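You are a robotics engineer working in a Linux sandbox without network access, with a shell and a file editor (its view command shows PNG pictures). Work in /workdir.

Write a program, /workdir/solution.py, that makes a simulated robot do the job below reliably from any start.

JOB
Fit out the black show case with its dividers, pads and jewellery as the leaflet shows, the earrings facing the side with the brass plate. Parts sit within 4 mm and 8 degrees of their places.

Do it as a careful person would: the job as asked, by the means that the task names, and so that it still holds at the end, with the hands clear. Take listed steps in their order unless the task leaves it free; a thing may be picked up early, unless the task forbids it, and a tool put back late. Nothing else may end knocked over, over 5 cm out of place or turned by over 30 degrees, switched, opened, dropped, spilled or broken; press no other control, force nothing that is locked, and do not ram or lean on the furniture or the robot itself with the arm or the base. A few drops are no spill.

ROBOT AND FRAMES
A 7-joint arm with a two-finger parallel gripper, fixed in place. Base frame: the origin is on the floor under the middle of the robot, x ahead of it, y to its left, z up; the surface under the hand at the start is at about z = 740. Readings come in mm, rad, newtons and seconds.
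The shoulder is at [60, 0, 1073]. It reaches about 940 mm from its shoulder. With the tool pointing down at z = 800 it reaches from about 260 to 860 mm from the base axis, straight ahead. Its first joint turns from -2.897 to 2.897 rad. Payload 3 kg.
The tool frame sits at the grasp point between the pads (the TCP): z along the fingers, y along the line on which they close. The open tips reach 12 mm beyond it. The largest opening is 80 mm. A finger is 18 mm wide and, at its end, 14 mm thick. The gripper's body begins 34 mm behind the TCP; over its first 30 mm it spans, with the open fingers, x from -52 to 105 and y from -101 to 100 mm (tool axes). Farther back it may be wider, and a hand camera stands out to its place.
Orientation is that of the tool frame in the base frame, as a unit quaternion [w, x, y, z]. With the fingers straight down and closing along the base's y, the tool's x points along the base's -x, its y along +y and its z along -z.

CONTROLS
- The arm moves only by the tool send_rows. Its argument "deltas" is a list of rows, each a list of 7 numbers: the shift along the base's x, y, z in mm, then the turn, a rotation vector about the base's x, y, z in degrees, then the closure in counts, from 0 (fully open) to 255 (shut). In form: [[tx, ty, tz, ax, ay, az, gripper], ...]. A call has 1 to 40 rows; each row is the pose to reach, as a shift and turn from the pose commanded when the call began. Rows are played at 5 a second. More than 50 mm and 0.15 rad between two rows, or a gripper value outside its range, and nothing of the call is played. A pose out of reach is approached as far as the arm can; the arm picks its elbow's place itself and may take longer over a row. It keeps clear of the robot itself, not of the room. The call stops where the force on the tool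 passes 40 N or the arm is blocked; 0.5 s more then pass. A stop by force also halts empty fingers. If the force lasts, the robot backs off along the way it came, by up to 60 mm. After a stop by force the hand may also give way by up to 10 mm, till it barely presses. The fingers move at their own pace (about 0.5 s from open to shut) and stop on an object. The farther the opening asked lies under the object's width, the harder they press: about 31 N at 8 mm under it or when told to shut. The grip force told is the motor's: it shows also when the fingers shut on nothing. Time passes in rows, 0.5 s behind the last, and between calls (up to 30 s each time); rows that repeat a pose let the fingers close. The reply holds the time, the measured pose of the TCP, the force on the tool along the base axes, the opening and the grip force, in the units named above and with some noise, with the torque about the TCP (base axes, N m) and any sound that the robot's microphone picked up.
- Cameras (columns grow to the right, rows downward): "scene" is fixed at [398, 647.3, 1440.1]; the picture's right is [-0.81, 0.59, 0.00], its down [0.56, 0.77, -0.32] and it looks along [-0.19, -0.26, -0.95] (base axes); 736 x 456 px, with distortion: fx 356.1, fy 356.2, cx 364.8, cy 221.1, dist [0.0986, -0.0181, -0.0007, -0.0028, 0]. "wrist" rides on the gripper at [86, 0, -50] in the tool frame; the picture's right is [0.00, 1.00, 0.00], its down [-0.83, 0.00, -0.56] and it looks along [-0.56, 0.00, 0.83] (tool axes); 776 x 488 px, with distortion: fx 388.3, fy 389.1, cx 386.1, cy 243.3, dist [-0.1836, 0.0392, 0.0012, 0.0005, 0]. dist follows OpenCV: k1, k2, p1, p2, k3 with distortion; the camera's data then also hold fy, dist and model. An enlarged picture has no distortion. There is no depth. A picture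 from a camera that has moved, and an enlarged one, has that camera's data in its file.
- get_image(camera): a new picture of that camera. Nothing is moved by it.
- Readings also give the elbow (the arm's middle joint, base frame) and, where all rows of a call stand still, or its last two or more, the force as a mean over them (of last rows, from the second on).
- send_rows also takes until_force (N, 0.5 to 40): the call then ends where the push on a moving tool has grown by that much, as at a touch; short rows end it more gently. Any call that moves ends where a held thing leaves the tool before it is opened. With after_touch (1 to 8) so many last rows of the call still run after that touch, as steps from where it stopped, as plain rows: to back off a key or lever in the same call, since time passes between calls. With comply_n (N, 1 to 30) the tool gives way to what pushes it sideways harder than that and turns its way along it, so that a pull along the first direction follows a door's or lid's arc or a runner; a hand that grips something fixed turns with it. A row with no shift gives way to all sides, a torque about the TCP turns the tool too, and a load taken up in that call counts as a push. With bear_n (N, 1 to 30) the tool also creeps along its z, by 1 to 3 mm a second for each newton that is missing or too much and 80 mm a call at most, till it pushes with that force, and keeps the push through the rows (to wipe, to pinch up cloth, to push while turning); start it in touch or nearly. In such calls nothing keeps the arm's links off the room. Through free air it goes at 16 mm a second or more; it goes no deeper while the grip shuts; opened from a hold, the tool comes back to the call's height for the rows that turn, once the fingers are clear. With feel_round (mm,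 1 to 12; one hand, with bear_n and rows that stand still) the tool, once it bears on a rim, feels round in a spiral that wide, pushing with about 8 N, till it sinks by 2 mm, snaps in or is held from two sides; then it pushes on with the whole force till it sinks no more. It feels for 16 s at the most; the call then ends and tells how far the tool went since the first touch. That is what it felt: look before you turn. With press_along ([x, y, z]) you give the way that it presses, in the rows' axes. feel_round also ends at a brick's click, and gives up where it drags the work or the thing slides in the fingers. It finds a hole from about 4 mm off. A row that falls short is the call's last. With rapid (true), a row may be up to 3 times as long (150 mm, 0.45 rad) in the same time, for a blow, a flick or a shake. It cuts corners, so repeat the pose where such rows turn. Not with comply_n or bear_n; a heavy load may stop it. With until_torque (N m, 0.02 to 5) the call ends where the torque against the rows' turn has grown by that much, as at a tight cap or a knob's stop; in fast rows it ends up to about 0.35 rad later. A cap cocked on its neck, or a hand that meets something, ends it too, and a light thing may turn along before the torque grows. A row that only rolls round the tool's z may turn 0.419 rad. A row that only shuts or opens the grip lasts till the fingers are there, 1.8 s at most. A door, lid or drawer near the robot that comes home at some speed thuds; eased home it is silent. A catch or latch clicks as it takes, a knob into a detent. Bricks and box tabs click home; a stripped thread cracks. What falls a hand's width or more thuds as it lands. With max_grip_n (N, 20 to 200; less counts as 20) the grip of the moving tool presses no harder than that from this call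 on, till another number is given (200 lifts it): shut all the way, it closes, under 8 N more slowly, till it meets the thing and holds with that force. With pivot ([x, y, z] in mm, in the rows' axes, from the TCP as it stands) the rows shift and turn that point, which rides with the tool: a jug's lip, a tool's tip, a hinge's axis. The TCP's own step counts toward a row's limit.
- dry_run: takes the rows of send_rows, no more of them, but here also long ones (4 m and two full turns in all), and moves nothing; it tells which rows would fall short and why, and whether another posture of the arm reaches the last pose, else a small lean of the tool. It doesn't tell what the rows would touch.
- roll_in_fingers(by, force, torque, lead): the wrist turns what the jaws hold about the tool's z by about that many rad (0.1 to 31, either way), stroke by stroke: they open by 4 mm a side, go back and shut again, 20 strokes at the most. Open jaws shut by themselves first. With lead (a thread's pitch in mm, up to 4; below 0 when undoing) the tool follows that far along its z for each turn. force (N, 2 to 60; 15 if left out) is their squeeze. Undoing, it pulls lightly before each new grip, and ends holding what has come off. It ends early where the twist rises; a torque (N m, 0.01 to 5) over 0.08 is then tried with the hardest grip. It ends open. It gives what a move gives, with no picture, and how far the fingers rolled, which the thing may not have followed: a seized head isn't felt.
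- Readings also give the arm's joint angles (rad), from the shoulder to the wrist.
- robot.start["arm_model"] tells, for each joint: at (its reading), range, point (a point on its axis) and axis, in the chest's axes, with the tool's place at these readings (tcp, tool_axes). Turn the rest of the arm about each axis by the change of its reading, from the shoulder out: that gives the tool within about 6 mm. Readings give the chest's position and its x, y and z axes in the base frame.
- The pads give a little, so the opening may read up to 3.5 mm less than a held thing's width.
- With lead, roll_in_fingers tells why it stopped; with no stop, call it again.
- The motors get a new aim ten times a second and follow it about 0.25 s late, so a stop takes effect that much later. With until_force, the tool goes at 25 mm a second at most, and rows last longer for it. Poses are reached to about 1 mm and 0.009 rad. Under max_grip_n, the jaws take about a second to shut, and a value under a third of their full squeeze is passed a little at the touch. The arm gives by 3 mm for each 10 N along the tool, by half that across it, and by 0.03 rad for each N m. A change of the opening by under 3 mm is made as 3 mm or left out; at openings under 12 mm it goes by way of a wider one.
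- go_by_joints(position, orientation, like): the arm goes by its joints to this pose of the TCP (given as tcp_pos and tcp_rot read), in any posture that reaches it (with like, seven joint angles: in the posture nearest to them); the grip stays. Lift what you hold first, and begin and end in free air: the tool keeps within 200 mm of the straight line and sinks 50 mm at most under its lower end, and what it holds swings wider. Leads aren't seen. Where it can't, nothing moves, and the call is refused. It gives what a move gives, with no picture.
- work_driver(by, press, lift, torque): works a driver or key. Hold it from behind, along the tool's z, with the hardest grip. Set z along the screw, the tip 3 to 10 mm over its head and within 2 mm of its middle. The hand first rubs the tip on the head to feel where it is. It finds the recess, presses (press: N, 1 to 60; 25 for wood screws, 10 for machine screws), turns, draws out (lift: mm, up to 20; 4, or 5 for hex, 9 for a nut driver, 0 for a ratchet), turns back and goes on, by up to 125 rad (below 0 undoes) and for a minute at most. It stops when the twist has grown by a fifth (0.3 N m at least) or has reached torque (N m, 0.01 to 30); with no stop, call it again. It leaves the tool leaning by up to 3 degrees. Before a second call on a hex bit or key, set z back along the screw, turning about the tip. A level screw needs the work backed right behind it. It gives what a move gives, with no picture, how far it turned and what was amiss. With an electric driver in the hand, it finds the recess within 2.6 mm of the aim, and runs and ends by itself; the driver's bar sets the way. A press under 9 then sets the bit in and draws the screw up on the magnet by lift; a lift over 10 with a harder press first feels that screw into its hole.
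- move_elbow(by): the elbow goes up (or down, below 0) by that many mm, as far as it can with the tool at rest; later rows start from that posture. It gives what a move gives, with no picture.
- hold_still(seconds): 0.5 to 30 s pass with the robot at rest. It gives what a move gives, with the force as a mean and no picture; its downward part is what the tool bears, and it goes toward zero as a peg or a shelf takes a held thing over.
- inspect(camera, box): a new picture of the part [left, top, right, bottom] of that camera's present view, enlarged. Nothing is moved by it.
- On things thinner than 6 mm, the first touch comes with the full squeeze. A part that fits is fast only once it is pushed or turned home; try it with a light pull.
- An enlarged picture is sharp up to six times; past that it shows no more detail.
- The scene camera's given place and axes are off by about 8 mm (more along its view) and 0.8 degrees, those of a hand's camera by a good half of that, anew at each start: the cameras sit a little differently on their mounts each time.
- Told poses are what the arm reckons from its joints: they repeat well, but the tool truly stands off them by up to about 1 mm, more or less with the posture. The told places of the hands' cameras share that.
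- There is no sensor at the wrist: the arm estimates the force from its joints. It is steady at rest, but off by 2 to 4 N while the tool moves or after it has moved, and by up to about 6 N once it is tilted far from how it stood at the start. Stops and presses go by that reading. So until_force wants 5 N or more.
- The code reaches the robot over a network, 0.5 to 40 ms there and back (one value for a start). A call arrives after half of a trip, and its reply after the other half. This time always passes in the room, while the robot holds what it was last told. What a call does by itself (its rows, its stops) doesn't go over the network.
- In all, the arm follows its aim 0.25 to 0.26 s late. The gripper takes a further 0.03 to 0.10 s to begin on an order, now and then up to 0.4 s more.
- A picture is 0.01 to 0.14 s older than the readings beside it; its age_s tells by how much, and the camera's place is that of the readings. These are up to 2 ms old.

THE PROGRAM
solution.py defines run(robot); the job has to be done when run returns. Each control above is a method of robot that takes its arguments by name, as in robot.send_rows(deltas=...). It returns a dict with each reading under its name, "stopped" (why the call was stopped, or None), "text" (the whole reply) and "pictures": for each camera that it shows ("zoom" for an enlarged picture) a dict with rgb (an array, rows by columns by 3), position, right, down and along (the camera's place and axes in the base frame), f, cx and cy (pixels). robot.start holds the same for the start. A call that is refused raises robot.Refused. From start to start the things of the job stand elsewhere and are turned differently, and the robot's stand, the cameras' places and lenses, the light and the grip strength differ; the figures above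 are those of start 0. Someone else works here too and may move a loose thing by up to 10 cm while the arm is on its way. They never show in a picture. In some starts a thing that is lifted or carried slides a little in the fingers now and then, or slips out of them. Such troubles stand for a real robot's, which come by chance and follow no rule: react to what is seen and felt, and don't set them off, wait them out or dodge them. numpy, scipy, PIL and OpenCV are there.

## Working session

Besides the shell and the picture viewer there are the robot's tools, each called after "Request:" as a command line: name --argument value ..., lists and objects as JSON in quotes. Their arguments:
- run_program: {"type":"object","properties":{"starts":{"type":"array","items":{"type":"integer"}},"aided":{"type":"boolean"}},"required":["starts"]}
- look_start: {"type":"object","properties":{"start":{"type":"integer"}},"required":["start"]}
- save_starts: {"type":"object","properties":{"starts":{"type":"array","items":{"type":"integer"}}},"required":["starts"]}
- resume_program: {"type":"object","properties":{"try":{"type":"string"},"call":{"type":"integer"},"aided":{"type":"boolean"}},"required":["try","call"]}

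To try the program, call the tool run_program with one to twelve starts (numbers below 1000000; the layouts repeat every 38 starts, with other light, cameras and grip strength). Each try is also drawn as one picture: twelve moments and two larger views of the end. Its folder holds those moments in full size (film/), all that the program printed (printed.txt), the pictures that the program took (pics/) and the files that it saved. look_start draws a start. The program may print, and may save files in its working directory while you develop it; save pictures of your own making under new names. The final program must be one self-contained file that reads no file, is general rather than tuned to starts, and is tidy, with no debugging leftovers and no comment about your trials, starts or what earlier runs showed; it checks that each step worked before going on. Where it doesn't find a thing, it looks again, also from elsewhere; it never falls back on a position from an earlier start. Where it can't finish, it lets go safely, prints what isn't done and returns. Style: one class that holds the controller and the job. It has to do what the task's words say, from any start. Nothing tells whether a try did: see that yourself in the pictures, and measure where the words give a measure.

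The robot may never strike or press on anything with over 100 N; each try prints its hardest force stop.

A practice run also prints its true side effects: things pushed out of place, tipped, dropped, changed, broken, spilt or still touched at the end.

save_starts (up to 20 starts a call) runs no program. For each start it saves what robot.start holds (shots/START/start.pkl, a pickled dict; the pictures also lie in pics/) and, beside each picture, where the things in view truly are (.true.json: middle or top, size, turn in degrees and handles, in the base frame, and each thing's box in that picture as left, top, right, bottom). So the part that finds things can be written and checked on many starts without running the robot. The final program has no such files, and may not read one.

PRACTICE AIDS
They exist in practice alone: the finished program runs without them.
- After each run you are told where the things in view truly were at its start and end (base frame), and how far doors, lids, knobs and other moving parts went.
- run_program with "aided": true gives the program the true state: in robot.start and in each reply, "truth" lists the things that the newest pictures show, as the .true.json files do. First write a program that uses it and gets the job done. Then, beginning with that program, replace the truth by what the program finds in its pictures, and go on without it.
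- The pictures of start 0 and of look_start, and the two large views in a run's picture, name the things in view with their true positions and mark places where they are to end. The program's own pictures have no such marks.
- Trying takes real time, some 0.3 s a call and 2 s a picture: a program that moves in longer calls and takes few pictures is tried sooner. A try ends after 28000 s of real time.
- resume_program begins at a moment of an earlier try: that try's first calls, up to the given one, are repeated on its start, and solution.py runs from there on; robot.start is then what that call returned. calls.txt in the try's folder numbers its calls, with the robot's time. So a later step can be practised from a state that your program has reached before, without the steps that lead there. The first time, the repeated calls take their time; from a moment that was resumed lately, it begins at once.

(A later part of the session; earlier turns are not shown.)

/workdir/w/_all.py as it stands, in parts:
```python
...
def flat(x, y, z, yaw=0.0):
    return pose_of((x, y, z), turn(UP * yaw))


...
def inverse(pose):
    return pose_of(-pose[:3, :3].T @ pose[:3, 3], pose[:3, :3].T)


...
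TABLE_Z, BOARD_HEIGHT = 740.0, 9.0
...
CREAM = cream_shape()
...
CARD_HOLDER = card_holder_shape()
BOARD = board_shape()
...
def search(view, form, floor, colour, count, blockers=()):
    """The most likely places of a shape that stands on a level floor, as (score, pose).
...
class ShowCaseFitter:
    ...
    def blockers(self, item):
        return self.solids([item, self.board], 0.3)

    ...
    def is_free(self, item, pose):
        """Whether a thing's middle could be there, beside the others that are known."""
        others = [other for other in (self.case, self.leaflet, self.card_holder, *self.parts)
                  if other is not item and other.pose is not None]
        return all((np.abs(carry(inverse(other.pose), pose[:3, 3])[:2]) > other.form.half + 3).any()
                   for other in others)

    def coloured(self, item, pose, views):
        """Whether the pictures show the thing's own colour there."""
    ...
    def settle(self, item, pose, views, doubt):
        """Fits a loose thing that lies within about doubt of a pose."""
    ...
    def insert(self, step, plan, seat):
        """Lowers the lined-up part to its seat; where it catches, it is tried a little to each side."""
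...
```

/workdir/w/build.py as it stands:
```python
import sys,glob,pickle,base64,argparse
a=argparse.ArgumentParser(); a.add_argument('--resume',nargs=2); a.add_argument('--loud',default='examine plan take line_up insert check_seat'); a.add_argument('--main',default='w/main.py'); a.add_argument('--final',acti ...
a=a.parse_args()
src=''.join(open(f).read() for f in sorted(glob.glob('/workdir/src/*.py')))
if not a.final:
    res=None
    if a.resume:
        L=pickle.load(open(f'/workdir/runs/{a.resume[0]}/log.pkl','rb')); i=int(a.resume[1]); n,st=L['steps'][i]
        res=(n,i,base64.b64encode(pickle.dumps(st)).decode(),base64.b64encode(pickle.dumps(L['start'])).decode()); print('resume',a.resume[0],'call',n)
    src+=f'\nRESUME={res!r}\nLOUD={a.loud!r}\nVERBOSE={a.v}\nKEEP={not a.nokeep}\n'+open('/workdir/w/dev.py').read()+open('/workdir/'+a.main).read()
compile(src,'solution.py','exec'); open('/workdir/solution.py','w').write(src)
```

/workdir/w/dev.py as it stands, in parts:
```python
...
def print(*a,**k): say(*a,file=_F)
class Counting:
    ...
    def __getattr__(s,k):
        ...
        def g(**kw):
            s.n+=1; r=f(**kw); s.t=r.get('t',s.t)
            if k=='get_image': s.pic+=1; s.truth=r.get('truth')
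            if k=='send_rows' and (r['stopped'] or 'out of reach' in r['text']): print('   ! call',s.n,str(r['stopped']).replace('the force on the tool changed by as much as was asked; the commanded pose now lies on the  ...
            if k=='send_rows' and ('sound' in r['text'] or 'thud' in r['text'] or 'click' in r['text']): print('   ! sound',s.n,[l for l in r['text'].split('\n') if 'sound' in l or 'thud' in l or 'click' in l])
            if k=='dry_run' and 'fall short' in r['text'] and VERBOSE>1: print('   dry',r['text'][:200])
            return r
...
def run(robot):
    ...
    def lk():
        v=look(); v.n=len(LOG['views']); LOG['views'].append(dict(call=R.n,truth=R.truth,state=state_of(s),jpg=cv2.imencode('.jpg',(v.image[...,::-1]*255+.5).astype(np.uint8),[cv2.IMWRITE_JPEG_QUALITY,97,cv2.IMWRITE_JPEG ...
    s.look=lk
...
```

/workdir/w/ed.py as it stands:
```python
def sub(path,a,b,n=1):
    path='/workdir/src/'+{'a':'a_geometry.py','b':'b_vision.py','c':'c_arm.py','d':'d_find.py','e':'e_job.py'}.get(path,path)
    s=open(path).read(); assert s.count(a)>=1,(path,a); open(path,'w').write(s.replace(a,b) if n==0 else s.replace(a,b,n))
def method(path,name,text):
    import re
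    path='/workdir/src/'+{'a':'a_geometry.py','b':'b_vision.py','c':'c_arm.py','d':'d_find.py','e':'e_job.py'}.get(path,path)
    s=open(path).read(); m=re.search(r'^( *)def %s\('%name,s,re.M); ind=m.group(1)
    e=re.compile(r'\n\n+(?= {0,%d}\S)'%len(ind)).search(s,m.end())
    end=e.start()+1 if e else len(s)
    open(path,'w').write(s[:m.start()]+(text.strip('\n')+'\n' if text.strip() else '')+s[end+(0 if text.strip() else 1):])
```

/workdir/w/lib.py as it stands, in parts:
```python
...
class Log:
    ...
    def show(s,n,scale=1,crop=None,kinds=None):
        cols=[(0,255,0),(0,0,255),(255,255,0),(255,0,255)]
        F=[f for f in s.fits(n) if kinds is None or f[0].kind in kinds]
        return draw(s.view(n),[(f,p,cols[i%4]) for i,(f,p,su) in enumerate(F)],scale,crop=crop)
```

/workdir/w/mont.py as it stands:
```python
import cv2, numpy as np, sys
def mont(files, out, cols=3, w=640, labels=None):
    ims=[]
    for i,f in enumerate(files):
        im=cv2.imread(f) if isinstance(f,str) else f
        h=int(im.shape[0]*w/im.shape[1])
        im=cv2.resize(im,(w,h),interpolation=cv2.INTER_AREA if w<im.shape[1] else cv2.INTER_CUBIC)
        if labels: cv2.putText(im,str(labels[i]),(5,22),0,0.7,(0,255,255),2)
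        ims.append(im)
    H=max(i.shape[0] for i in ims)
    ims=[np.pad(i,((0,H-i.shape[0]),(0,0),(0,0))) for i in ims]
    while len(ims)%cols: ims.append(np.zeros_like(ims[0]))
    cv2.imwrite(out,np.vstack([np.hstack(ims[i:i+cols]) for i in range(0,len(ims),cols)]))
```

```bash
cd /workdir; cat > /tmp/e4.py <<'EOF'
import sys; sys.path.insert(0,'/workdir/w')
from ed import *
method('d','find_loose','''
    def find_loose(self, item, views):
        """Tries the most likely places of a thing that lies on the board or near it."""
        form, places, tried, best = item.form, [], [], (None, 0.35)
        for view in views:
            if form.kind not in view.places:
                view.places[form.kind] = search(view, form, self.table_z + BOARD_HEIGHT,
                                                item.colour if form.turns else None, 6, self.blockers(item))
            places += view.places[form.kind]
        for _, pose in sorted(places, key=lambda place: -place[0]):
            near_board = (np.abs((inverse(self.board.pose) @ pose)[:2, 3]) < BOARD.half + 160).all()
            if (len(tried) < 5 and best[1] < 0.6 and near_board and self.is_free(item, pose)
                    and all(np.linalg.norm(pose[:2, 3] - other) > 10 for other in tried)):
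                doubt = 15 if form is CARD_HOLDER else 5
                pose, support = max((self.settle(item, pose @ flat(0, 0, 0, yaw), views, doubt)
                                     for yaw in ((0, np.pi / 2) if form is CREAM else (0,))), key=lambda fit: fit[1])
                tried.append(pose[:2, 3])
                if support > best[1] and self.is_free(item, pose) and self.coloured(item, pose, views):
                    best = pose, support
        return best[0]
''')
EOF
python /tmp/e4.py; sed -i "s/s.n+=1; r=f(\*\*kw); s.t=r.get('t',s.t)/s.n+=1; r=f(**kw); s.t=r.get('t',s.t); s.q=r.get('joint angles',getattr(s,'q',None))/; s/dict(call=R.n,truth=R.truth,/dict(call=R.n,q=R.q,truth=R.truth,/" w/dev.py; python w/build.py --main w/main_s.py -v 2 --loud "examine plan take line_up insert check_seat bring_nearer slide_card_holder"
```

```text
(no output)
```

Request:
run_program --starts '[153,155,157,159,161,163,165,166,168,169,171,173]' --aided true

```text
start 153: the program ran to its end; ended at 743 s after 559 calls; force stops 0; side effects: none; picture: runs/017_start153/film.png
truly, at the start (base frame, mm): black show case middle [568.0, 313.0, 764.0], turned -45.0 degrees; long divider middle [469.0, 214.0, 765.0], turned -45.0 degrees; short divider middle [444.0, 190.0, 765.0], turned -45.0 degrees; short divider middle [419.0, 165.0, 765.0], turned -45.0 degrees; cream slotted pad middle [403.0, 454.0, 758.0], turned 100.0 degrees; pink earring card middle [858.0, 86.0, 785.0], turned -45.0 degrees; cream slotted pad middle [378.0, 587.0, 758.0], turned 26.0 degrees; black earring card middle [738.0, 207.0, 785.0], turned -45.0 degrees; cream slotted pad middle [328.0, 363.0, 758.0], turned -116.0 degrees; teal earring card middle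 [798.0, 147.0, 785.0], turned -45.0 degrees; blue finger pad middle [248.0, 514.0, 770.0], turned -33.0 degrees; gold band ring middle [262.0, 248.0, 744.0], turned -108.0 degrees; narrow gold bangle middle [177.0, 396.0, 755.0], turned -9.0 degrees; blue finger pad middle [663.0, 125.0, 770.0], turned -45.0 degrees; silver band ring middle [586.0, 58.0, 753.0], turned 53.0 degrees; narrow silver bangle middle [637.0, -68.0, 755.0], turned -50.0 degrees
truly, at the end (base frame, mm): black show case middle [568.0, 313.0, 764.0], turned -45.0 degrees; long divider middle [569.0, 313.0, 766.0], turned -45.0 degrees; short divider middle [597.0, 285.0, 766.0], turned -135.0 degrees; short divider middle [540.0, 342.0, 766.0], turned 45.0 degrees; cream slotted pad middle [596.0, 341.0, 764.0], turned 135.0 degrees; pink earring card middle [539.0, 394.0, 794.0], turned -45.0 degrees; cream slotted pad middle [653.0, 284.0, 764.0], turned -45.0 degrees; black earring card middle [595.0, 338.0, 794.0], turned -45.0 degrees; cream slotted pad middle [540.0, 397.0, 764.0], turned -45.0 degrees; teal earring card middle [651.0, 281.0, 794.0], turned -45.0 degrees; blue finger pad middle [484.0, 342.0, 776.0], turned -45.0 degrees; gold band ring middle [484.0, 342.0, 764.0], turned -94.0 degrees; narrow gold bangle middle [540.0, 286.0, 778.0], turned -24.0 degrees; blue finger pad middle [596.0, 228.0, 776.0], turned -45.0 degrees; silver band ring middle [596.0, 229.0, 764.0], turned 52.0 degrees; narrow silver bangle middle [540.0, 287.0, 766.0], turned -35.0 degrees
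NOT SEATED pink card
seated 16 real 1067

start 155: the program ran to its end; ended at 716 s after 527 calls; force stops 0; side effects: none; picture: runs/017_start155/film.png
truly, at the start (base frame, mm): black show case middle [449.0, 481.0, 764.0], turned -46.0 degrees; long divider middle [348.0, 385.0, 765.0], turned -46.0 degrees; short divider middle [322.0, 360.0, 765.0], turned -46.0 degrees; short divider middle [297.0, 336.0, 765.0], turned -46.0 degrees; cream slotted pad middle [342.0, 793.0, 754.0], turned -47.0 degrees; pink earring card middle [734.0, 249.0, 785.0], turned -46.0 degrees; cream slotted pad middle [267.0, 737.0, 758.0], turned -46.0 degrees; black earring card middle [617.0, 372.0, 785.0], turned -46.0 degrees; cream slotted pad middle [238.0, 618.0, 758.0], turned -64.0 degrees; teal earring card middle [675.0, 310.0, 785.0], turned -46.0 degrees; blue finger pad middle [82.0, 662.0, 770.0], turned 22.0 degrees; gold band ring middle [208.0, 510.0, 753.0], turned -55.0 degrees; narrow gold bangle middle [84.0, 502.0, 752.0], turned -163.0 degrees; blue finger pad middle [476.0, 169.0, 770.0], turned -46.0 degrees; silver band ring middle [466.0, 267.0, 753.0], turned -171.0 degrees; narrow silver bangle middle [533.0, 106.0, 755.0], turned 31.0 degrees
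truly, at the end (base frame, mm): black show case middle [449.0, 481.0, 764.0], turned -46.0 degrees; long divider middle [449.0, 481.0, 766.0], turned -46.0 degrees; short divider middle [476.0, 452.0, 766.0], turned -136.0 degrees; short divider middle [421.0, 510.0, 766.0], turned -136.0 degrees; cream slotted pad middle [533.0, 451.0, 764.0], turned 134.0 degrees; pink earring card middle [420.0, 565.0, 794.0], turned -46.0 degrees; cream slotted pad middle [478.0, 509.0, 764.0], turned -46.0 degrees; black earring card middle [475.0, 507.0, 794.0], turned -46.0 degrees; cream slotted pad middle [422.0, 567.0, 764.0], turned -46.0 degrees; teal earring card middle [530.0, 449.0, 794.0], turned -46.0 degrees; blue finger pad middle [475.0, 396.0, 776.0], turned -46.0 degrees; gold band ring middle [365.0, 512.0, 764.0], turned -70.0 degrees; narrow gold bangle middle [420.0, 454.0, 778.0], turned -162.0 degrees; blue finger pad middle [365.0, 513.0, 776.0], turned -46.0 degrees; silver band ring middle [476.0, 396.0, 764.0], turned -155.0 degrees; narrow silver bangle middle [419.0, 453.0, 766.0], turned 47.0 degrees
seated 16 real 1011

start 157: the program ran to its end; ended at 698 s after 519 calls; force stops 0; side effects: none; picture: runs/017_start157/film.png
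truly, at the start (base frame, mm): black show case middle [447.0, 434.0, 764.0], turned -44.0 degrees; long divider middle [350.0, 334.0, 765.0], turned -44.0 degrees; short divider middle [325.0, 309.0, 765.0], turned -44.0 degrees; short divider middle [301.0, 283.0, 765.0], turned -44.0 degrees; cream slotted pad middle [346.0, 624.0, 758.0], turned 170.0 degrees; pink earring card middle [741.0, 213.0, 785.0], turned -44.0 degrees; cream slotted pad middle [254.0, 720.0, 758.0], turned 55.0 degrees; black earring card middle [619.0, 331.0, 785.0], turned -44.0 degrees; cream slotted pad middle [258.0, 545.0, 758.0], turned -133.0 degrees; teal earring card middle [680.0, 272.0, 785.0], turned -44.0 degrees; blue finger pad middle [92.0, 623.0, 770.0], turned -149.0 degrees; gold band ring middle [226.0, 403.0, 753.0], turned -93.0 degrees; narrow gold bangle middle [42.0, 514.0, 755.0], turned -41.0 degrees; blue finger pad middle [546.0, 248.0, 770.0], turned -44.0 degrees; silver band ring middle [417.0, 220.0, 753.0], turned -65.0 degrees; narrow silver bangle middle [534.0, 103.0, 755.0], turned -65.0 degrees
truly, at the end (base frame, mm): black show case middle [447.0, 434.0, 764.0], turned -44.0 degrees; long divider middle [447.0, 434.0, 766.0], turned -44.0 degrees; short divider middle [476.0, 406.0, 766.0], turned -134.0 degrees; short divider middle [418.0, 462.0, 766.0], turned -134.0 degrees; cream slotted pad middle [475.0, 464.0, 764.0], turned 136.0 degrees; pink earring card middle [414.0, 517.0, 794.0], turned -44.0 degrees; cream slotted pad middle [533.0, 408.0, 764.0], turned -44.0 degrees; black earring card middle [472.0, 462.0, 794.0], turned -44.0 degrees; cream slotted pad middle [417.0, 519.0, 764.0], turned -44.0 degrees; teal earring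 card middle [530.0, 405.0, 794.0], turned -44.0 degrees; blue finger pad middle [477.0, 350.0, 776.0], turned -134.0 degrees; gold band ring middle [362.0, 462.0, 764.0], turned -92.0 degrees; narrow gold bangle middle [419.0, 406.0, 778.0], turned -71.0 degrees; blue finger pad middle [362.0, 462.0, 776.0], turned -44.0 degrees; silver band ring middle [477.0, 351.0, 764.0], turned -50.0 degrees; narrow silver bangle middle [420.0, 406.0, 766.0], turned -50.0 degrees
seated 16 real 1064

start 159: the program ran to its end; ended at 715 s after 528 calls; force stops 0; side effects: none; picture: runs/017_start159/film.png
truly, at the start (base frame, mm): black show case middle [552.0, 385.0, 764.0], turned -47.0 degrees; long divider middle [449.0, 290.0, 765.0], turned -47.0 degrees; short divider middle [424.0, 266.0, 765.0], turned -47.0 degrees; short divider middle [398.0, 242.0, 765.0], turned -47.0 degrees; cream slotted pad middle [450.0, 562.0, 758.0], turned -47.0 degrees; pink earring card middle [833.0, 148.0, 785.0], turned -47.0 degrees; cream slotted pad middle [424.0, 675.0, 758.0], turned 143.0 degrees; black earring card middle [718.0, 273.0, 785.0], turned -47.0 degrees; cream slotted pad middle [344.0, 484.0, 758.0], turned 145.0 degrees; teal earring card middle [776.0, 210.0, 785.0], turned -47.0 degrees; blue finger pad middle [258.0, 644.0, 770.0], turned -172.0 degrees; gold band ring middle [211.0, 563.0, 753.0], turned 133.0 degrees; narrow gold bangle middle [209.0, 394.0, 753.0], turned 149.0 degrees; blue finger pad middle [640.0, 194.0, 770.0], turned -47.0 degrees; silver band ring middle [678.0, 4.0, 753.0], turned -78.0 degrees; narrow silver bangle middle [572.0, 26.0, 755.0], turned -23.0 degrees
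truly, at the end (base frame, mm): black show case middle [552.0, 385.0, 764.0], turned -47.0 degrees; long divider middle [552.0, 385.0, 766.0], turned -47.0 degrees; short divider middle [580.0, 356.0, 766.0], turned -137.0 degrees; short divider middle [525.0, 415.0, 766.0], turned 43.0 degrees; cream slotted pad middle [581.0, 413.0, 764.0], turned -47.0 degrees; pink earring card middle [525.0, 469.0, 794.0], turned -47.0 degrees; cream slotted pad middle [635.0, 354.0, 764.0], turned -47.0 degrees; black earring card middle [579.0, 410.0, 794.0], turned -47.0 degrees; cream slotted pad middle [527.0, 472.0, 764.0], turned 133.0 degrees; teal earring card middle [633.0, 351.0, 794.0], turned -47.0 degrees; blue finger pad middle [577.0, 300.0, 776.0], turned 133.0 degrees; gold band ring middle [469.0, 417.0, 764.0], turned 121.0 degrees; narrow gold bangle middle [523.0, 360.0, 778.0], turned 134.0 degrees; blue finger pad middle [469.0, 417.0, 776.0], turned -47.0 degrees; silver band ring middle [577.0, 299.0, 764.0], turned -63.0 degrees; narrow silver bangle middle [523.0, 359.0, 766.0], turned -9.0 degrees
seated 16 real 1034

start 161: the program ran to its end; ended at 721 s after 527 calls; force stops 0; side effects: none; picture: runs/017_start161/film.png
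truly, at the start (base frame, mm): black show case middle [578.0, 285.0, 764.0], turned -45.0 degrees; long divider middle [478.0, 186.0, 765.0], turned -45.0 degrees; short divider middle [453.0, 161.0, 765.0], turned -45.0 degrees; short divider middle [429.0, 137.0, 765.0], turned -45.0 degrees; cream slotted pad middle [493.0, 468.0, 758.0], turned -132.0 degrees; pink earring card middle [867.0, 58.0, 785.0], turned -45.0 degrees; cream slotted pad middle [435.0, 560.0, 758.0], turned 33.0 degrees; black earring card middle [748.0, 178.0, 785.0], turned -45.0 degrees; cream slotted pad middle [391.0, 381.0, 758.0], turned -45.0 degrees; teal earring card middle [807.0, 118.0, 785.0], turned -45.0 degrees; blue finger pad middle [271.0, 558.0, 770.0], turned 124.0 degrees; gold band ring middle [176.0, 380.0, 753.0], turned 175.0 degrees; narrow gold bangle middle [299.0, 335.0, 755.0], turned -102.0 degrees; blue finger pad middle [699.0, 105.0, 770.0], turned 59.0 degrees; silver band ring middle [344.0, 247.0, 753.0], turned 98.0 degrees; narrow silver bangle middle [670.0, -112.0, 755.0], turned -77.0 degrees
truly, at the end (base frame, mm): black show case middle [578.0, 285.0, 764.0], turned -45.0 degrees; long divider middle [577.0, 285.0, 766.0], turned -45.0 degrees; short divider middle [605.0, 256.0, 766.0], turned -135.0 degrees; short divider middle [549.0, 313.0, 766.0], turned -135.0 degrees; cream slotted pad middle [606.0, 313.0, 764.0], turned -45.0 degrees; pink earring card middle [547.0, 368.0, 794.0], turned -45.0 degrees; cream slotted pad middle [662.0, 257.0, 764.0], turned -45.0 degrees; black earring card middle [604.0, 311.0, 794.0], turned -45.0 degrees; cream slotted pad middle [549.0, 370.0, 764.0], turned -45.0 degrees; teal earring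 card middle [660.0, 255.0, 794.0], turned -45.0 degrees; blue finger pad middle [493.0, 313.0, 776.0], turned 134.0 degrees; gold band ring middle [492.0, 314.0, 764.0], turned 160.0 degrees; narrow gold bangle middle [548.0, 257.0, 778.0], turned -116.0 degrees; blue finger pad middle [606.0, 200.0, 776.0], turned 45.0 degrees; silver band ring middle [606.0, 200.0, 764.0], turned 79.0 degrees; narrow silver bangle middle [549.0, 257.0, 766.0], turned -61.0 degrees
seated 16 real 1045

start 163: the program ran to its end; ended at 753 s after 572 calls; force stops 0; side effects: none; picture: runs/017_start163/film.png
truly, at the start (base frame, mm): black show case middle [724.0, -152.0, 764.0], turned -89.0 degrees; long divider middle [584.0, -156.0, 765.0], turned -89.0 degrees; short divider middle [549.0, -156.0, 765.0], turned -89.0 degrees; short divider middle [514.0, -157.0, 765.0], turned -89.0 degrees; cream slotted pad middle [765.0, 48.0, 758.0], turned -89.0 degrees; pink earring card middle [778.0, -516.0, 785.0], turned -89.0 degrees; cream slotted pad middle [816.0, 175.0, 758.0], turned 61.0 degrees; black earring card middle [774.0, -346.0, 785.0], turned -89.0 degrees; cream slotted pad middle [588.0, 128.0, 758.0], turned -14.0 degrees; teal earring card middle [776.0, -431.0, 785.0], turned -89.0 degrees; blue finger pad middle [650.0, 253.0, 770.0], turned 44.0 degrees; gold band ring middle [476.0, 116.0, 750.0], turned -139.0 degrees; narrow gold bangle middle [511.0, -26.0, 755.0], turned -165.0 degrees; blue finger pad middle [663.0, -354.0, 770.0], turned -89.0 degrees; silver band ring middle [702.0, -533.0, 753.0], turned -6.0 degrees; narrow silver bangle middle [521.0, -503.0, 755.0], turned -18.0 degrees
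truly, at the end (base frame, mm): 
SLIP gold ring []
home True
seated 15 real 1086

start 165: the program ran to its end; ended at 696 s after 506 calls; force stops 0; side effects: none; picture: runs/017_start165/film.png
truly, at the start (base frame, mm): black show case middle [607.0, 394.0, 764.0], turned -45.0 degrees; long divider middle [507.0, 295.0, 765.0], turned -45.0 degrees; short divider middle [483.0, 270.0, 765.0], turned -45.0 degrees; short divider middle [458.0, 246.0, 765.0], turned -45.0 degrees; cream slotted pad middle [498.0, 567.0, 758.0], turned -45.0 degrees; pink earring card middle [896.0, 167.0, 785.0], turned -45.0 degrees; cream slotted pad middle [477.0, 688.0, 757.0], turned 73.0 degrees; black earring card middle [777.0, 288.0, 785.0], turned -45.0 degrees; cream slotted pad middle [394.0, 495.0, 758.0], turned 172.0 degrees; teal earring card middle [837.0, 227.0, 785.0], turned -45.0 degrees; blue finger pad middle [341.0, 633.0, 770.0], turned 136.0 degrees; gold band ring middle [257.0, 500.0, 753.0], turned -83.0 degrees; narrow gold bangle middle [276.0, 390.0, 754.0], turned -115.0 degrees; blue finger pad middle [702.0, 206.0, 770.0], turned -45.0 degrees; silver band ring middle [359.0, 300.0, 750.0], turned 26.0 degrees; narrow silver bangle middle [638.0, 68.0, 755.0], turned -112.0 degrees
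truly, at the end (base frame, mm): black show case middle [607.0, 394.0, 764.0], turned -45.0 degrees; long divider middle [607.0, 394.0, 766.0], turned -45.0 degrees; short divider middle [635.0, 366.0, 766.0], turned -135.0 degrees; short divider middle [579.0, 423.0, 766.0], turned -135.0 degrees; cream slotted pad middle [635.0, 422.0, 764.0], turned -45.0 degrees; pink earring card middle [577.0, 477.0, 794.0], turned -45.0 degrees; cream slotted pad middle [478.0, 688.0, 757.0], turned 73.0 degrees; black earring card middle [633.0, 420.0, 794.0], turned -45.0 degrees; cream slotted pad middle [579.0, 479.0, 764.0], turned 135.0 degrees; teal earring card middle [837.0, 227.0, 785.0], turned -45.0 degrees; blue finger pad middle [635.0, 308.0, 776.0], turned 135.0 degrees; gold band ring middle [523.0, 424.0, 764.0], turned -99.0 degrees; narrow gold bangle middle [578.0, 366.0, 778.0], turned -116.0 degrees; blue finger pad middle [523.0, 423.0, 776.0], turned -45.0 degrees; silver band ring middle [635.0, 309.0, 764.0], turned -15.0 degrees; narrow silver bangle middle [577.0, 365.0, 766.0], turned -98.0 degrees
FAILED cream cream
home True
seated 14 real 1032

start 166: the program ran to its end; ended at 793 s after 580 calls; force stops 0; side effects: none; picture: runs/017_start166/film.png
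truly, at the start (base frame, mm): black show case middle [600.0, 345.0, 764.0], turned -44.0 degrees; long divider middle [503.0, 243.0, 765.0], turned -44.0 degrees; short divider middle [479.0, 218.0, 765.0], turned -44.0 degrees; short divider middle [455.0, 193.0, 765.0], turned -44.0 degrees; cream slotted pad middle [504.0, 518.0, 758.0], turned 38.0 degrees; pink earring card middle [896.0, 126.0, 785.0], turned -44.0 degrees; cream slotted pad middle [413.0, 630.0, 758.0], turned -86.0 degrees; black earring card middle [773.0, 243.0, 785.0], turned -44.0 degrees; cream slotted pad middle [410.0, 436.0, 758.0], turned -44.0 degrees; teal earring card middle [834.0, 185.0, 785.0], turned -44.0 degrees; blue finger pad middle [253.0, 554.0, 770.0], turned 134.0 degrees; gold band ring middle [234.0, 353.0, 744.0], turned -76.0 degrees; narrow gold bangle middle [315.0, 298.0, 755.0], turned -26.0 degrees; blue finger pad middle [700.0, 160.0, 770.0], turned -44.0 degrees; silver band ring middle [774.0, -36.0, 753.0], turned 151.0 degrees; narrow silver bangle middle [642.0, 8.0, 755.0], turned 165.0 degrees
truly, at the end (base frame, mm): black show case middle [600.0, 345.0, 764.0], turned -44.0 degrees; long divider middle [600.0, 345.0, 766.0], turned -44.0 degrees; short divider middle [629.0, 317.0, 766.0], turned -134.0 degrees; short divider middle [571.0, 372.0, 766.0], turned 46.0 degrees; cream slotted pad middle [627.0, 374.0, 764.0], turned 136.0 degrees; pink earring card middle [567.0, 426.0, 794.0], turned -43.0 degrees; cream slotted pad middle [686.0, 318.0, 764.0], turned 137.0 degrees; black earring card middle [625.0, 372.0, 794.0], turned -44.0 degrees; cream slotted pad middle [569.0, 429.0, 764.0], turned -43.0 degrees; teal earring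 card middle [684.0, 316.0, 794.0], turned -43.0 degrees; blue finger pad middle [514.0, 372.0, 776.0], turned 136.0 degrees; gold band ring middle [515.0, 372.0, 764.0], turned -76.0 degrees; narrow gold bangle middle [573.0, 316.0, 778.0], turned -41.0 degrees; blue finger pad middle [631.0, 261.0, 776.0], turned -43.0 degrees; silver band ring middle [631.0, 262.0, 764.0], turned 165.0 degrees; narrow silver bangle middle [573.0, 316.0, 766.0], turned 180.0 degrees
home True
seated 16 real 1120

start 168: the program ran to its end; ended at 713 s after 526 calls; force stops 0; side effects: none; picture: runs/017_start168/film.png
truly, at the start (base frame, mm): black show case middle [531.0, 387.0, 764.0], turned -44.0 degrees; long divider middle [434.0, 286.0, 765.0], turned -44.0 degrees; short divider middle [410.0, 261.0, 765.0], turned -44.0 degrees; short divider middle [386.0, 235.0, 765.0], turned -44.0 degrees; cream slotted pad middle [406.0, 706.0, 754.0], turned -147.0 degrees; pink earring card middle [826.0, 167.0, 785.0], turned -44.0 degrees; cream slotted pad middle [339.0, 634.0, 758.0], turned -44.0 degrees; black earring card middle [704.0, 284.0, 785.0], turned -44.0 degrees; cream slotted pad middle [342.0, 478.0, 758.0], turned -44.0 degrees; teal earring card middle [765.0, 225.0, 785.0], turned -44.0 degrees; blue finger pad middle [263.0, 555.0, 770.0], turned -44.0 degrees; gold band ring middle [154.0, 548.0, 753.0], turned 18.0 degrees; narrow gold bangle middle [255.0, 438.0, 755.0], turned -25.0 degrees; blue finger pad middle [603.0, 86.0, 770.0], turned 32.0 degrees; silver band ring middle [451.0, 139.0, 753.0], turned -4.0 degrees; narrow silver bangle middle [786.0, 41.0, 754.0], turned -101.0 degrees
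truly, at the end (base frame, mm): black show case middle [531.0, 387.0, 764.0], turned -44.0 degrees; long divider middle [531.0, 387.0, 766.0], turned -44.0 degrees; short divider middle [561.0, 359.0, 766.0], turned -134.0 degrees; short divider middle [502.0, 414.0, 766.0], turned 46.0 degrees; cream slotted pad middle [617.0, 360.0, 764.0], turned 136.0 degrees; pink earring card middle [499.0, 471.0, 794.0], turned -44.0 degrees; cream slotted pad middle [559.0, 416.0, 764.0], turned -44.0 degrees; black earring card middle [555.0, 414.0, 794.0], turned -44.0 degrees; cream slotted pad middle [501.0, 471.0, 764.0], turned -44.0 degrees; teal earring card middle [614.0, 358.0, 794.0], turned -44.0 degrees; blue finger pad middle [562.0, 302.0, 776.0], turned -44.0 degrees; gold band ring middle [446.0, 414.0, 764.0], turned 3.0 degrees; narrow gold bangle middle [503.0, 358.0, 778.0], turned -39.0 degrees; blue finger pad middle [446.0, 414.0, 776.0], turned 46.0 degrees; silver band ring middle [563.0, 303.0, 764.0], turned -3.0 degrees; narrow silver bangle middle [503.0, 357.0, 766.0], turned -40.0 degrees
seated 16 real 1071

start 169: the program ran to its end; ended at 811 s after 580 calls; force stops 0; side effects: none; picture: runs/017_start169/film.png
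truly, at the start (base frame, mm): black show case middle [563.0, 540.0, 764.0], turned 127.0 degrees; long divider middle [450.0, 428.0, 765.0], turned -47.0 degrees; short divider middle [424.0, 404.0, 765.0], turned -47.0 degrees; short divider middle [399.0, 380.0, 765.0], turned -47.0 degrees; cream slotted pad middle [447.0, 701.0, 758.0], turned -47.0 degrees; pink earring card middle [836.0, 291.0, 785.0], turned -47.0 degrees; cream slotted pad middle [371.0, 781.0, 758.0], turned -47.0 degrees; black earring card middle [719.0, 415.0, 785.0], turned -47.0 degrees; cream slotted pad middle [367.0, 625.0, 758.0], turned -47.0 degrees; teal earring card middle [777.0, 353.0, 785.0], turned -47.0 degrees; blue finger pad middle [212.0, 667.0, 770.0], turned 2.0 degrees; gold band ring middle [474.0, 258.0, 751.0], turned 73.0 degrees; narrow gold bangle middle [289.0, 557.0, 755.0], turned -25.0 degrees; blue finger pad middle [653.0, 351.0, 770.0], turned -68.0 degrees; silver band ring middle [797.0, 213.0, 753.0], turned 170.0 degrees; narrow silver bangle middle [652.0, 143.0, 755.0], turned -149.0 degrees
truly, at the end (base frame, mm): black show case middle [563.0, 540.0, 764.0], turned 127.0 degrees; long divider middle [564.0, 540.0, 766.0], turned -53.0 degrees; short divider middle [540.0, 572.0, 766.0], turned -143.0 degrees; short divider middle [587.0, 508.0, 766.0], turned -143.0 degrees; cream slotted pad middle [530.0, 516.0, 764.0], turned -53.0 degrees; pink earring card middle [582.0, 454.0, 794.0], turned 127.0 degrees; cream slotted pad middle [484.0, 580.0, 764.0], turned -53.0 degrees; black earring card middle [533.0, 517.0, 794.0], turned 127.0 degrees; cream slotted pad middle [578.0, 452.0, 764.0], turned -53.0 degrees; teal earring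 card middle [488.0, 582.0, 794.0], turned 127.0 degrees; blue finger pad middle [644.0, 500.0, 776.0], turned -143.0 degrees; gold band ring middle [644.0, 500.0, 764.0], turned -27.0 degrees; narrow gold bangle middle [596.0, 564.0, 778.0], turned -40.0 degrees; blue finger pad middle [548.0, 628.0, 776.0], turned -53.0 degrees; silver band ring middle [549.0, 628.0, 764.0], turned 170.0 degrees; narrow silver bangle middle [596.0, 564.0, 766.0], turned -133.0 degrees
home True
seated 16 real 1132

start 171: the program ran to its end; ended at 675 s after 492 calls; force stops 0; side effects: none; picture: runs/017_start171/film.png
truly, at the start (base frame, mm): black show case middle [573.0, 275.0, 764.0], turned -46.0 degrees; long divider middle [472.0, 178.0, 765.0], turned -46.0 degrees; short divider middle [447.0, 154.0, 765.0], turned -46.0 degrees; short divider middle [421.0, 130.0, 765.0], turned -46.0 degrees; cream slotted pad middle [468.0, 451.0, 758.0], turned -46.0 degrees; pink earring card middle [858.0, 42.0, 785.0], turned -46.0 degrees; cream slotted pad middle [413.0, 553.0, 758.0], turned 117.0 degrees; black earring card middle [741.0, 165.0, 785.0], turned -46.0 degrees; cream slotted pad middle [259.0, 431.0, 758.0], turned 26.0 degrees; teal earring card middle [800.0, 104.0, 785.0], turned -46.0 degrees; blue finger pad middle [302.0, 323.0, 770.0], turned -117.0 degrees; gold band ring middle [321.0, 219.0, 753.0], turned -87.0 degrees; narrow gold bangle middle [277.0, 553.0, 755.0], turned 142.0 degrees; blue finger pad middle [670.0, 99.0, 770.0], turned -75.0 degrees; silver band ring middle [796.0, -60.0, 753.0], turned 133.0 degrees; narrow silver bangle middle [691.0, -109.0, 755.0], turned -114.0 degrees
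truly, at the end (base frame, mm): black show case middle [573.0, 275.0, 764.0], turned -46.0 degrees; long divider middle [573.0, 275.0, 766.0], turned -46.0 degrees; short divider middle [601.0, 246.0, 766.0], turned -136.0 degrees; short divider middle [546.0, 304.0, 766.0], turned -136.0 degrees; cream slotted pad middle [602.0, 303.0, 764.0], turned -46.0 degrees; pink earring card middle [545.0, 359.0, 794.0], turned -46.0 degrees; cream slotted pad middle [658.0, 245.0, 764.0], turned -46.0 degrees; black earring card middle [600.0, 300.0, 794.0], turned -46.0 degrees; cream slotted pad middle [547.0, 361.0, 764.0], turned 134.0 degrees; teal earring card middle [655.0, 243.0, 794.0], turned -46.0 degrees; blue finger pad middle [489.0, 305.0, 776.0], turned -136.0 degrees; gold band ring middle [490.0, 306.0, 764.0], turned -86.0 degrees; narrow gold bangle middle [544.0, 247.0, 778.0], turned 128.0 degrees; blue finger pad middle [600.0, 190.0, 776.0], turned -46.0 degrees; silver band ring middle [601.0, 190.0, 764.0], turned 149.0 degrees; narrow silver bangle middle [545.0, 247.0, 766.0], turned -91.0 degrees
SLIP silver bangle [([692.0, -116.0, 755.0], 0)]
seated 16 real 986

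start 173: the program ran to its end; ended at 725 s after 488 calls; force stops 0; side effects: none; picture: runs/017_start173/film.png
truly, at the start (base frame, mm): black show case middle [575.0, -12.0, 764.0], turned -89.0 degrees; long divider middle [435.0, -14.0, 765.0], turned -89.0 degrees; short divider middle [400.0, -14.0, 765.0], turned -89.0 degrees; short divider middle [365.0, -15.0, 765.0], turned -89.0 degrees; cream slotted pad middle [617.0, 189.0, 758.0], turned -89.0 degrees; pink earring card middle [627.0, -376.0, 785.0], turned -89.0 degrees; cream slotted pad middle [616.0, 299.0, 758.0], turned -89.0 degrees; black earring card middle [624.0, -206.0, 785.0], turned -89.0 degrees; cream slotted pad middle [445.0, 185.0, 758.0], turned -176.0 degrees; teal earring card middle [625.0, -291.0, 785.0], turned -89.0 degrees; blue finger pad middle [501.0, 340.0, 770.0], turned 67.0 degrees; gold band ring middle [363.0, 218.0, 753.0], turned 82.0 degrees; narrow gold bangle middle [354.0, 289.0, 755.0], turned -89.0 degrees; blue finger pad middle [371.0, -227.0, 770.0], turned -119.0 degrees; silver band ring middle [379.0, 133.0, 753.0], turned 38.0 degrees; narrow silver bangle middle [520.0, -406.0, 755.0], turned 128.0 degrees
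truly, at the end (base frame, mm): black show case middle [575.0, -12.0, 764.0], turned -89.0 degrees; long divider middle [576.0, -12.0, 766.0], turned -89.0 degrees; short divider middle [400.0, -14.0, 765.0], turned -89.0 degrees; short divider middle [575.0, 28.0, 766.0], turned -179.0 degrees; cream slotted pad middle [617.0, 189.0, 758.0], turned -89.0 degrees; pink earring card middle [626.0, -376.0, 785.0], turned -89.0 degrees; cream slotted pad middle [615.0, -11.0, 764.0], turned -89.0 degrees; black earring card middle [612.0, -11.0, 794.0], turned -89.0 degrees; cream slotted pad middle [445.0, 185.0, 758.0], turned -176.0 degrees; teal earring card middle [625.0, -291.0, 785.0], turned -89.0 degrees; blue finger pad middle [536.0, -92.0, 776.0], turned 1.0 degrees; gold band ring middle [535.0, 69.0, 764.0], turned 67.0 degrees; narrow gold bangle middle [535.0, -11.0, 778.0], turned -118.0 degrees; blue finger pad middle [535.0, 68.0, 776.0], turned -89.0 degrees; silver band ring middle [537.0, -91.0, 764.0], turned 23.0 degrees; narrow silver bangle middle [536.0, -12.0, 766.0], turned 144.0 degrees
FAILED short pale wood
FAILED cream cream
FAILED cream cream
seated 11 real 1066
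```

```bash
cd /workdir; F='held\|miss\|  pad '; echo 173; grep -v "$F" runs/017_start173/dev.txt | sed -n '/step 2/,/step 6/p' | cut -c1-250 | uniq -c | head -60; echo 165; grep -v "$F" runs/017_start165/dev.txt | sed -n '/step 5/,/step 6/p' | cut -c1-330 | head -12; echo 153;  tail -5 runs/017_start153/dev.txt | cut -c1-200; echo 163; grep -v "$F" runs/017_start163/dev.txt | sed -n '/step 10/,/step 11/p' | cut -c1-330; grep -c elbow runs/017*/dev.txt
```

```text
173
      1 == step 2 short/pale wood call 92 t 146 real 326
      1       elbow -169
      1       elbow -116 P(357.2 -20.4 918.1 y-179.44 t176.7) P(356.7 -20.0 918.5 y-179.22 t176.5)
      1    refit pale wood short 4 -> False shor:0.97  v21
      1       elbow -134
      1       elbow -12.8 P(358.7 -19.7 1047.4 y-179.52 t167.4) P(358.8 -19.8 1048.0 y-179.43 t167.5)
      1       elbow -126
      1       elbow -110 P(357.7 -20.1 917.9 y-179.55 t176.5) P(357.4 -20.2 918.1 y-179.19 t176.5)
      1    refit pale wood short 4 -> False shor:0.97  v23
      1       elbow -128
      1       elbow -79.9 P(359.7 -20.2 1047.3 y-179.51 t167.4) P(359.5 -20.0 1047.6 y-179.43 t167.5)
      1       elbow -120
      1       elbow -119 P(357.3 -20.5 918.6 y-179.43 t176.7) P(357.2 -20.4 918.4 y-179.12 t176.5)
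      1    refit pale wood short 4 -> False shor:0.98  v25
      1    examine pale wood short -> None shor:0.99 crea:0.75 crea:0.49 crea:0.52 crea:0.82 shor:0.98  v25
      1    fit_part short/pale wood -> False shor:0.99 crea:0.75 crea:0.49 crea:0.52 crea:0.82 shor:0.98  v25
      1 == step 3 cream/cream call 117 t 174 real 347
      1    dry would fall short: row 1, 2 (row 1: the arm would meet the robot's body; short by 6.0 mm and 0.017 rad; another posture of the arm reaches the last pose)
      1    view_of [242.69 103.47 749.26] 191 -> None   v25
      1       elbow -171
      1       elbow -56.7 P(200.9 98.1 1034.2 y-179.65 t167.3) P(201.2 98.4 1034.5 y-179.43 t167.5)
      1       elbow -88.6
      1       elbow -66.1 P(424.2 -23.5 1060.0 y-179.77 t167.3) P(424.0 -23.4 1060.5 y-179.43 t167.5)
      1       elbow -111
      1       elbow -42.5 P(335.5 -164.1 1060.2 y-179.64 t167.3) P(335.4 -164.3 1060.5 y-179.43 t167.5)
      1    seek cream P(242.7 103.5 739.8 y89.78 t0.1) -> False crea:0.14 crea:0.14 crea:0.25 crea:0.21 crea:0.21 crea:0.10  v34
      1    examine cream -> None crea:0.14 crea:0.14 crea:0.25 crea:0.21 crea:0.21 crea:0.10  v34
      1    fit_part cream/cream -> False crea:0.14 crea:0.14 crea:0.25 crea:0.21 crea:0.21 crea:0.10  v34
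      1 == step 4 cream/cream call 157 t 235 real 429
      1    examine cream -> view35 crea:0.85  v35
      1    plan cream cream/cream -> plan(c1.0 lean 8/8 yaw 91/91 open 32)   v35
      1    take cream plan(c1.0 lean 8/8 yaw 91/91 open 32) -> True crea:0.88 open 19.1 v36
      1    line_up cream/cream P(0.0 0.0 0.0 y180.00 t0.0) -> P(615.3 -11.1 753.9 y-89.16 t0.2) case:0.92 case:0.92 crea:0.71 crea:0.71 case:0.92 case:0.92  v38
      1    ! call 176 stopped in row 18: touch F [-1.2, 0.5, -0.7] open 19.1 at [614.7, -12.9, 774.5] 
      1       insert None 0.152 [-1.2  0.5 -0.7]
      1    insert cream/cream plan(c1.0 lean 8/8 yaw 91/91 open 32) -> True  F [-1.2  0.5 -0.7] v38
      1       seat [-0.29  0.18 -0.81] 0.41 0.912
      1    check_seat cream cream/cream -> True case:0.93 case:0.93 crea:0.91  v39
      1 == step 5 cream/cream call 182 t 281 real 478
      1       elbow 100
      1       elbow 78.8 P(332.7 116.5 1060.3 y-179.52 t167.4) P(332.6 115.7 1060.5 y-179.43 t167.5)
      1    seek cream None -> False crea:0.26 crea:0.26 crea:0.23 crea:0.20 crea:0.15 crea:0.12  v47
      1    examine cream -> None crea:0.26 crea:0.26 crea:0.23 crea:0.20 crea:0.15 crea:0.12  v47
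      1    fit_part cream/cream -> False crea:0.26 crea:0.26 crea:0.23 crea:0.20 crea:0.15 crea:0.12  v47
      1 == step 6 blue/blue call 215 t 335 real 578
165
== step 5 cream/cream call 176 t 263 real 442
   examine cream -> view39 crea:0.90 crea:0.90  v39
   plan cream cream/cream -> None   v39
   dry would fall short: row 5, 6, 7 (row 5: joint 7 at its end (1 is at the shoulder); short by 0.0 mm and 0.157 rad; another posture of the arm reaches the last pose)
   dry would fall short: row 5, 6, 7, 11 (row 5: joint 7 at its end (1 is at the shoulder); short by 0.0 mm and 0.157 rad; another posture of the arm reaches the last pose)
   dry would fall short: row 5, 6, 7 (row 5: joint 7 at its end (1 is at the shoulder); short by 0.0 mm and 0.157 rad; another posture of the arm reaches the last pose)
   dry would fall short: row 5, 6, 7, 8, 9 (row 5: joint 7 at its end (1 is at the shoulder); short by 0.0 mm and 0.157 rad; another posture of the arm reaches the last pose)
   dry would fall short: row 5, 6, 7 (row 5: joint 7 at its end (1 is at the shoulder); short by 0.0 mm and 0.157 rad; another posture of the arm reaches the last pose)
   dry would fall short: row 5, 6, 7 (row 5: joint 7 at its end (1 is at the shoulder); short by 0.0 mm and 0.157 rad; another posture of the arm reaches the last pose)
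   dry would fall short: row 5, 6, 7, 11 (row 5: joint 7 at its end (1 is at the shoulder); short by 0.0 mm and 0.157 rad; another posture of the arm reaches the last pose)
   plan cream -> None   v39
   bring_nearer cream view39 -> False   v39
153
      insert None 0.219 [ 0.8 -0.9  3.3]
   insert card/pink plan(c2.3 lean 8/8 yaw 135/135 open 22) -> True  F [ 0.8 -0.9  3.3] v124
      seat [1.66 0.48 5.12] 4.3 0.604
   check_seat pink card card/pink -> False case:0.90 case:0.90 card:0.60  v125
end t 743 real 1067
163
== step 10 ring/gold call 348 t 466 real 732
   examine gold ring -> view73 ring:0.51 ring:0.46 ring:0.95 ring:0.96  v73
   plan gold ring ring/gold -> plan(c5.6 lean 16/16 yaw 1/1 open 34 drop2)   v73
   take gold ring plan(c5.6 lean 16/16 yaw 1/1 open 34 drop2) -> True ring:0.39 ring:0.44 ring:0.81 ring:0.82 open 20.7 v74
   travel P(683.2 -74.2 847.0 y-178.74 t164.0) -> False   v74
   line_up ring/gold P(0.0 0.0 0.0 y180.00 t0.0) -> None   v74
SLIP gold ring at [472.3 115.  760. ] v 76 []
== step 11 bangle/gold call 372 t 492 real 760
runs/017_start153/dev.txt:0
runs/017_start155/dev.txt:2
runs/017_start157/dev.txt:2
runs/017_start159/dev.txt:2
runs/017_start161/dev.txt:4
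runs/017_start163/dev.txt:4
runs/017_start165/dev.txt:4
runs/017_start166/dev.txt:2
runs/017_start168/dev.txt:4
runs/017_start169/dev.txt:2
runs/017_start171/dev.txt:2
runs/017_start173/dev.txt:24
```

```bash
cd /workdir; export OMP_NUM_THREADS=1; python - <<'EOF'
import sys; sys.path.insert(0,'/workdir/w')
from lib import *
ims=[]
for run,n in (('017_start173',21),('017_start173',5),('017_start163',74),('017_start163',75),('017_start153',125),('017_start165',39)):
    L=Log(run); ims.append(L.show(n,1)); print(run,n,L.d['views'][n]['q'],L.d['views'][n]['call'])
mont(ims,'/workdir/w/m.png',2,776,[1,2,3,4,5,6])
EOF
sed -n 352,372p runs/017_start163/calls.txt | tr '\n' ';'; head -5 runs/017_start173/dev.txt | cut -c1-300
```

```text
017_start173 21 [0.454, -0.634, -0.717, 3.032, -0.656, 0.661, 0.354] 97
017_start173 5 [-0.291, -0.428, 0.229, 2.489, 0.075, 1.285, -0.133] 25
017_start163 74 [0.667, 0.316, -0.419, 2.745, -0.328, -0.173, 0.602] 357
017_start163 75 [0.853, -0.211, -0.579, 2.468, -0.061, 1.061, 0.309] 368
017_start153 125 [0.878, 0.339, -0.18, 2.183, 0.188, 0.424, -0.227] 555
017_start165 39 [1.002, 0.988, 0.061, 1.066, -0.072, 1.03, 0.29] 180
352 469.9 s get_image;353 472.4 s dry_run;354 473.3 s send_rows;355 474.9 s send_rows;356 475.9 s hold_still;357 475.9 s get_image;358 478.9 s send_rows;359 479.8 s send_rows;360 481.3 s send_rows;361 482.6 s send_rows;362 483.5 s send_rows;363 485.0 s send_rows;364 485.9 s send_rows;365 485.9 s dry_run;366 487.6 s send_rows;367 488.7 s hold_still;368 488.7 s get_image;369 488.7 s dry_run;370 491.3 s send_rows;371 492.3 s hold_still;372 492.3 s get_image;      elbow 154
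      elbow 31.9 P(425.5 -18.1 1061.5 y-179.31 t167.8) P(425.6 -17.7 1061.4 y-179.43 t167.7)
prepare True ['cream', 'cream']
== step 0 long/pale wood call 33 t 40 real 215
   examine pale wood long -> view8 long:0.99  v8
```

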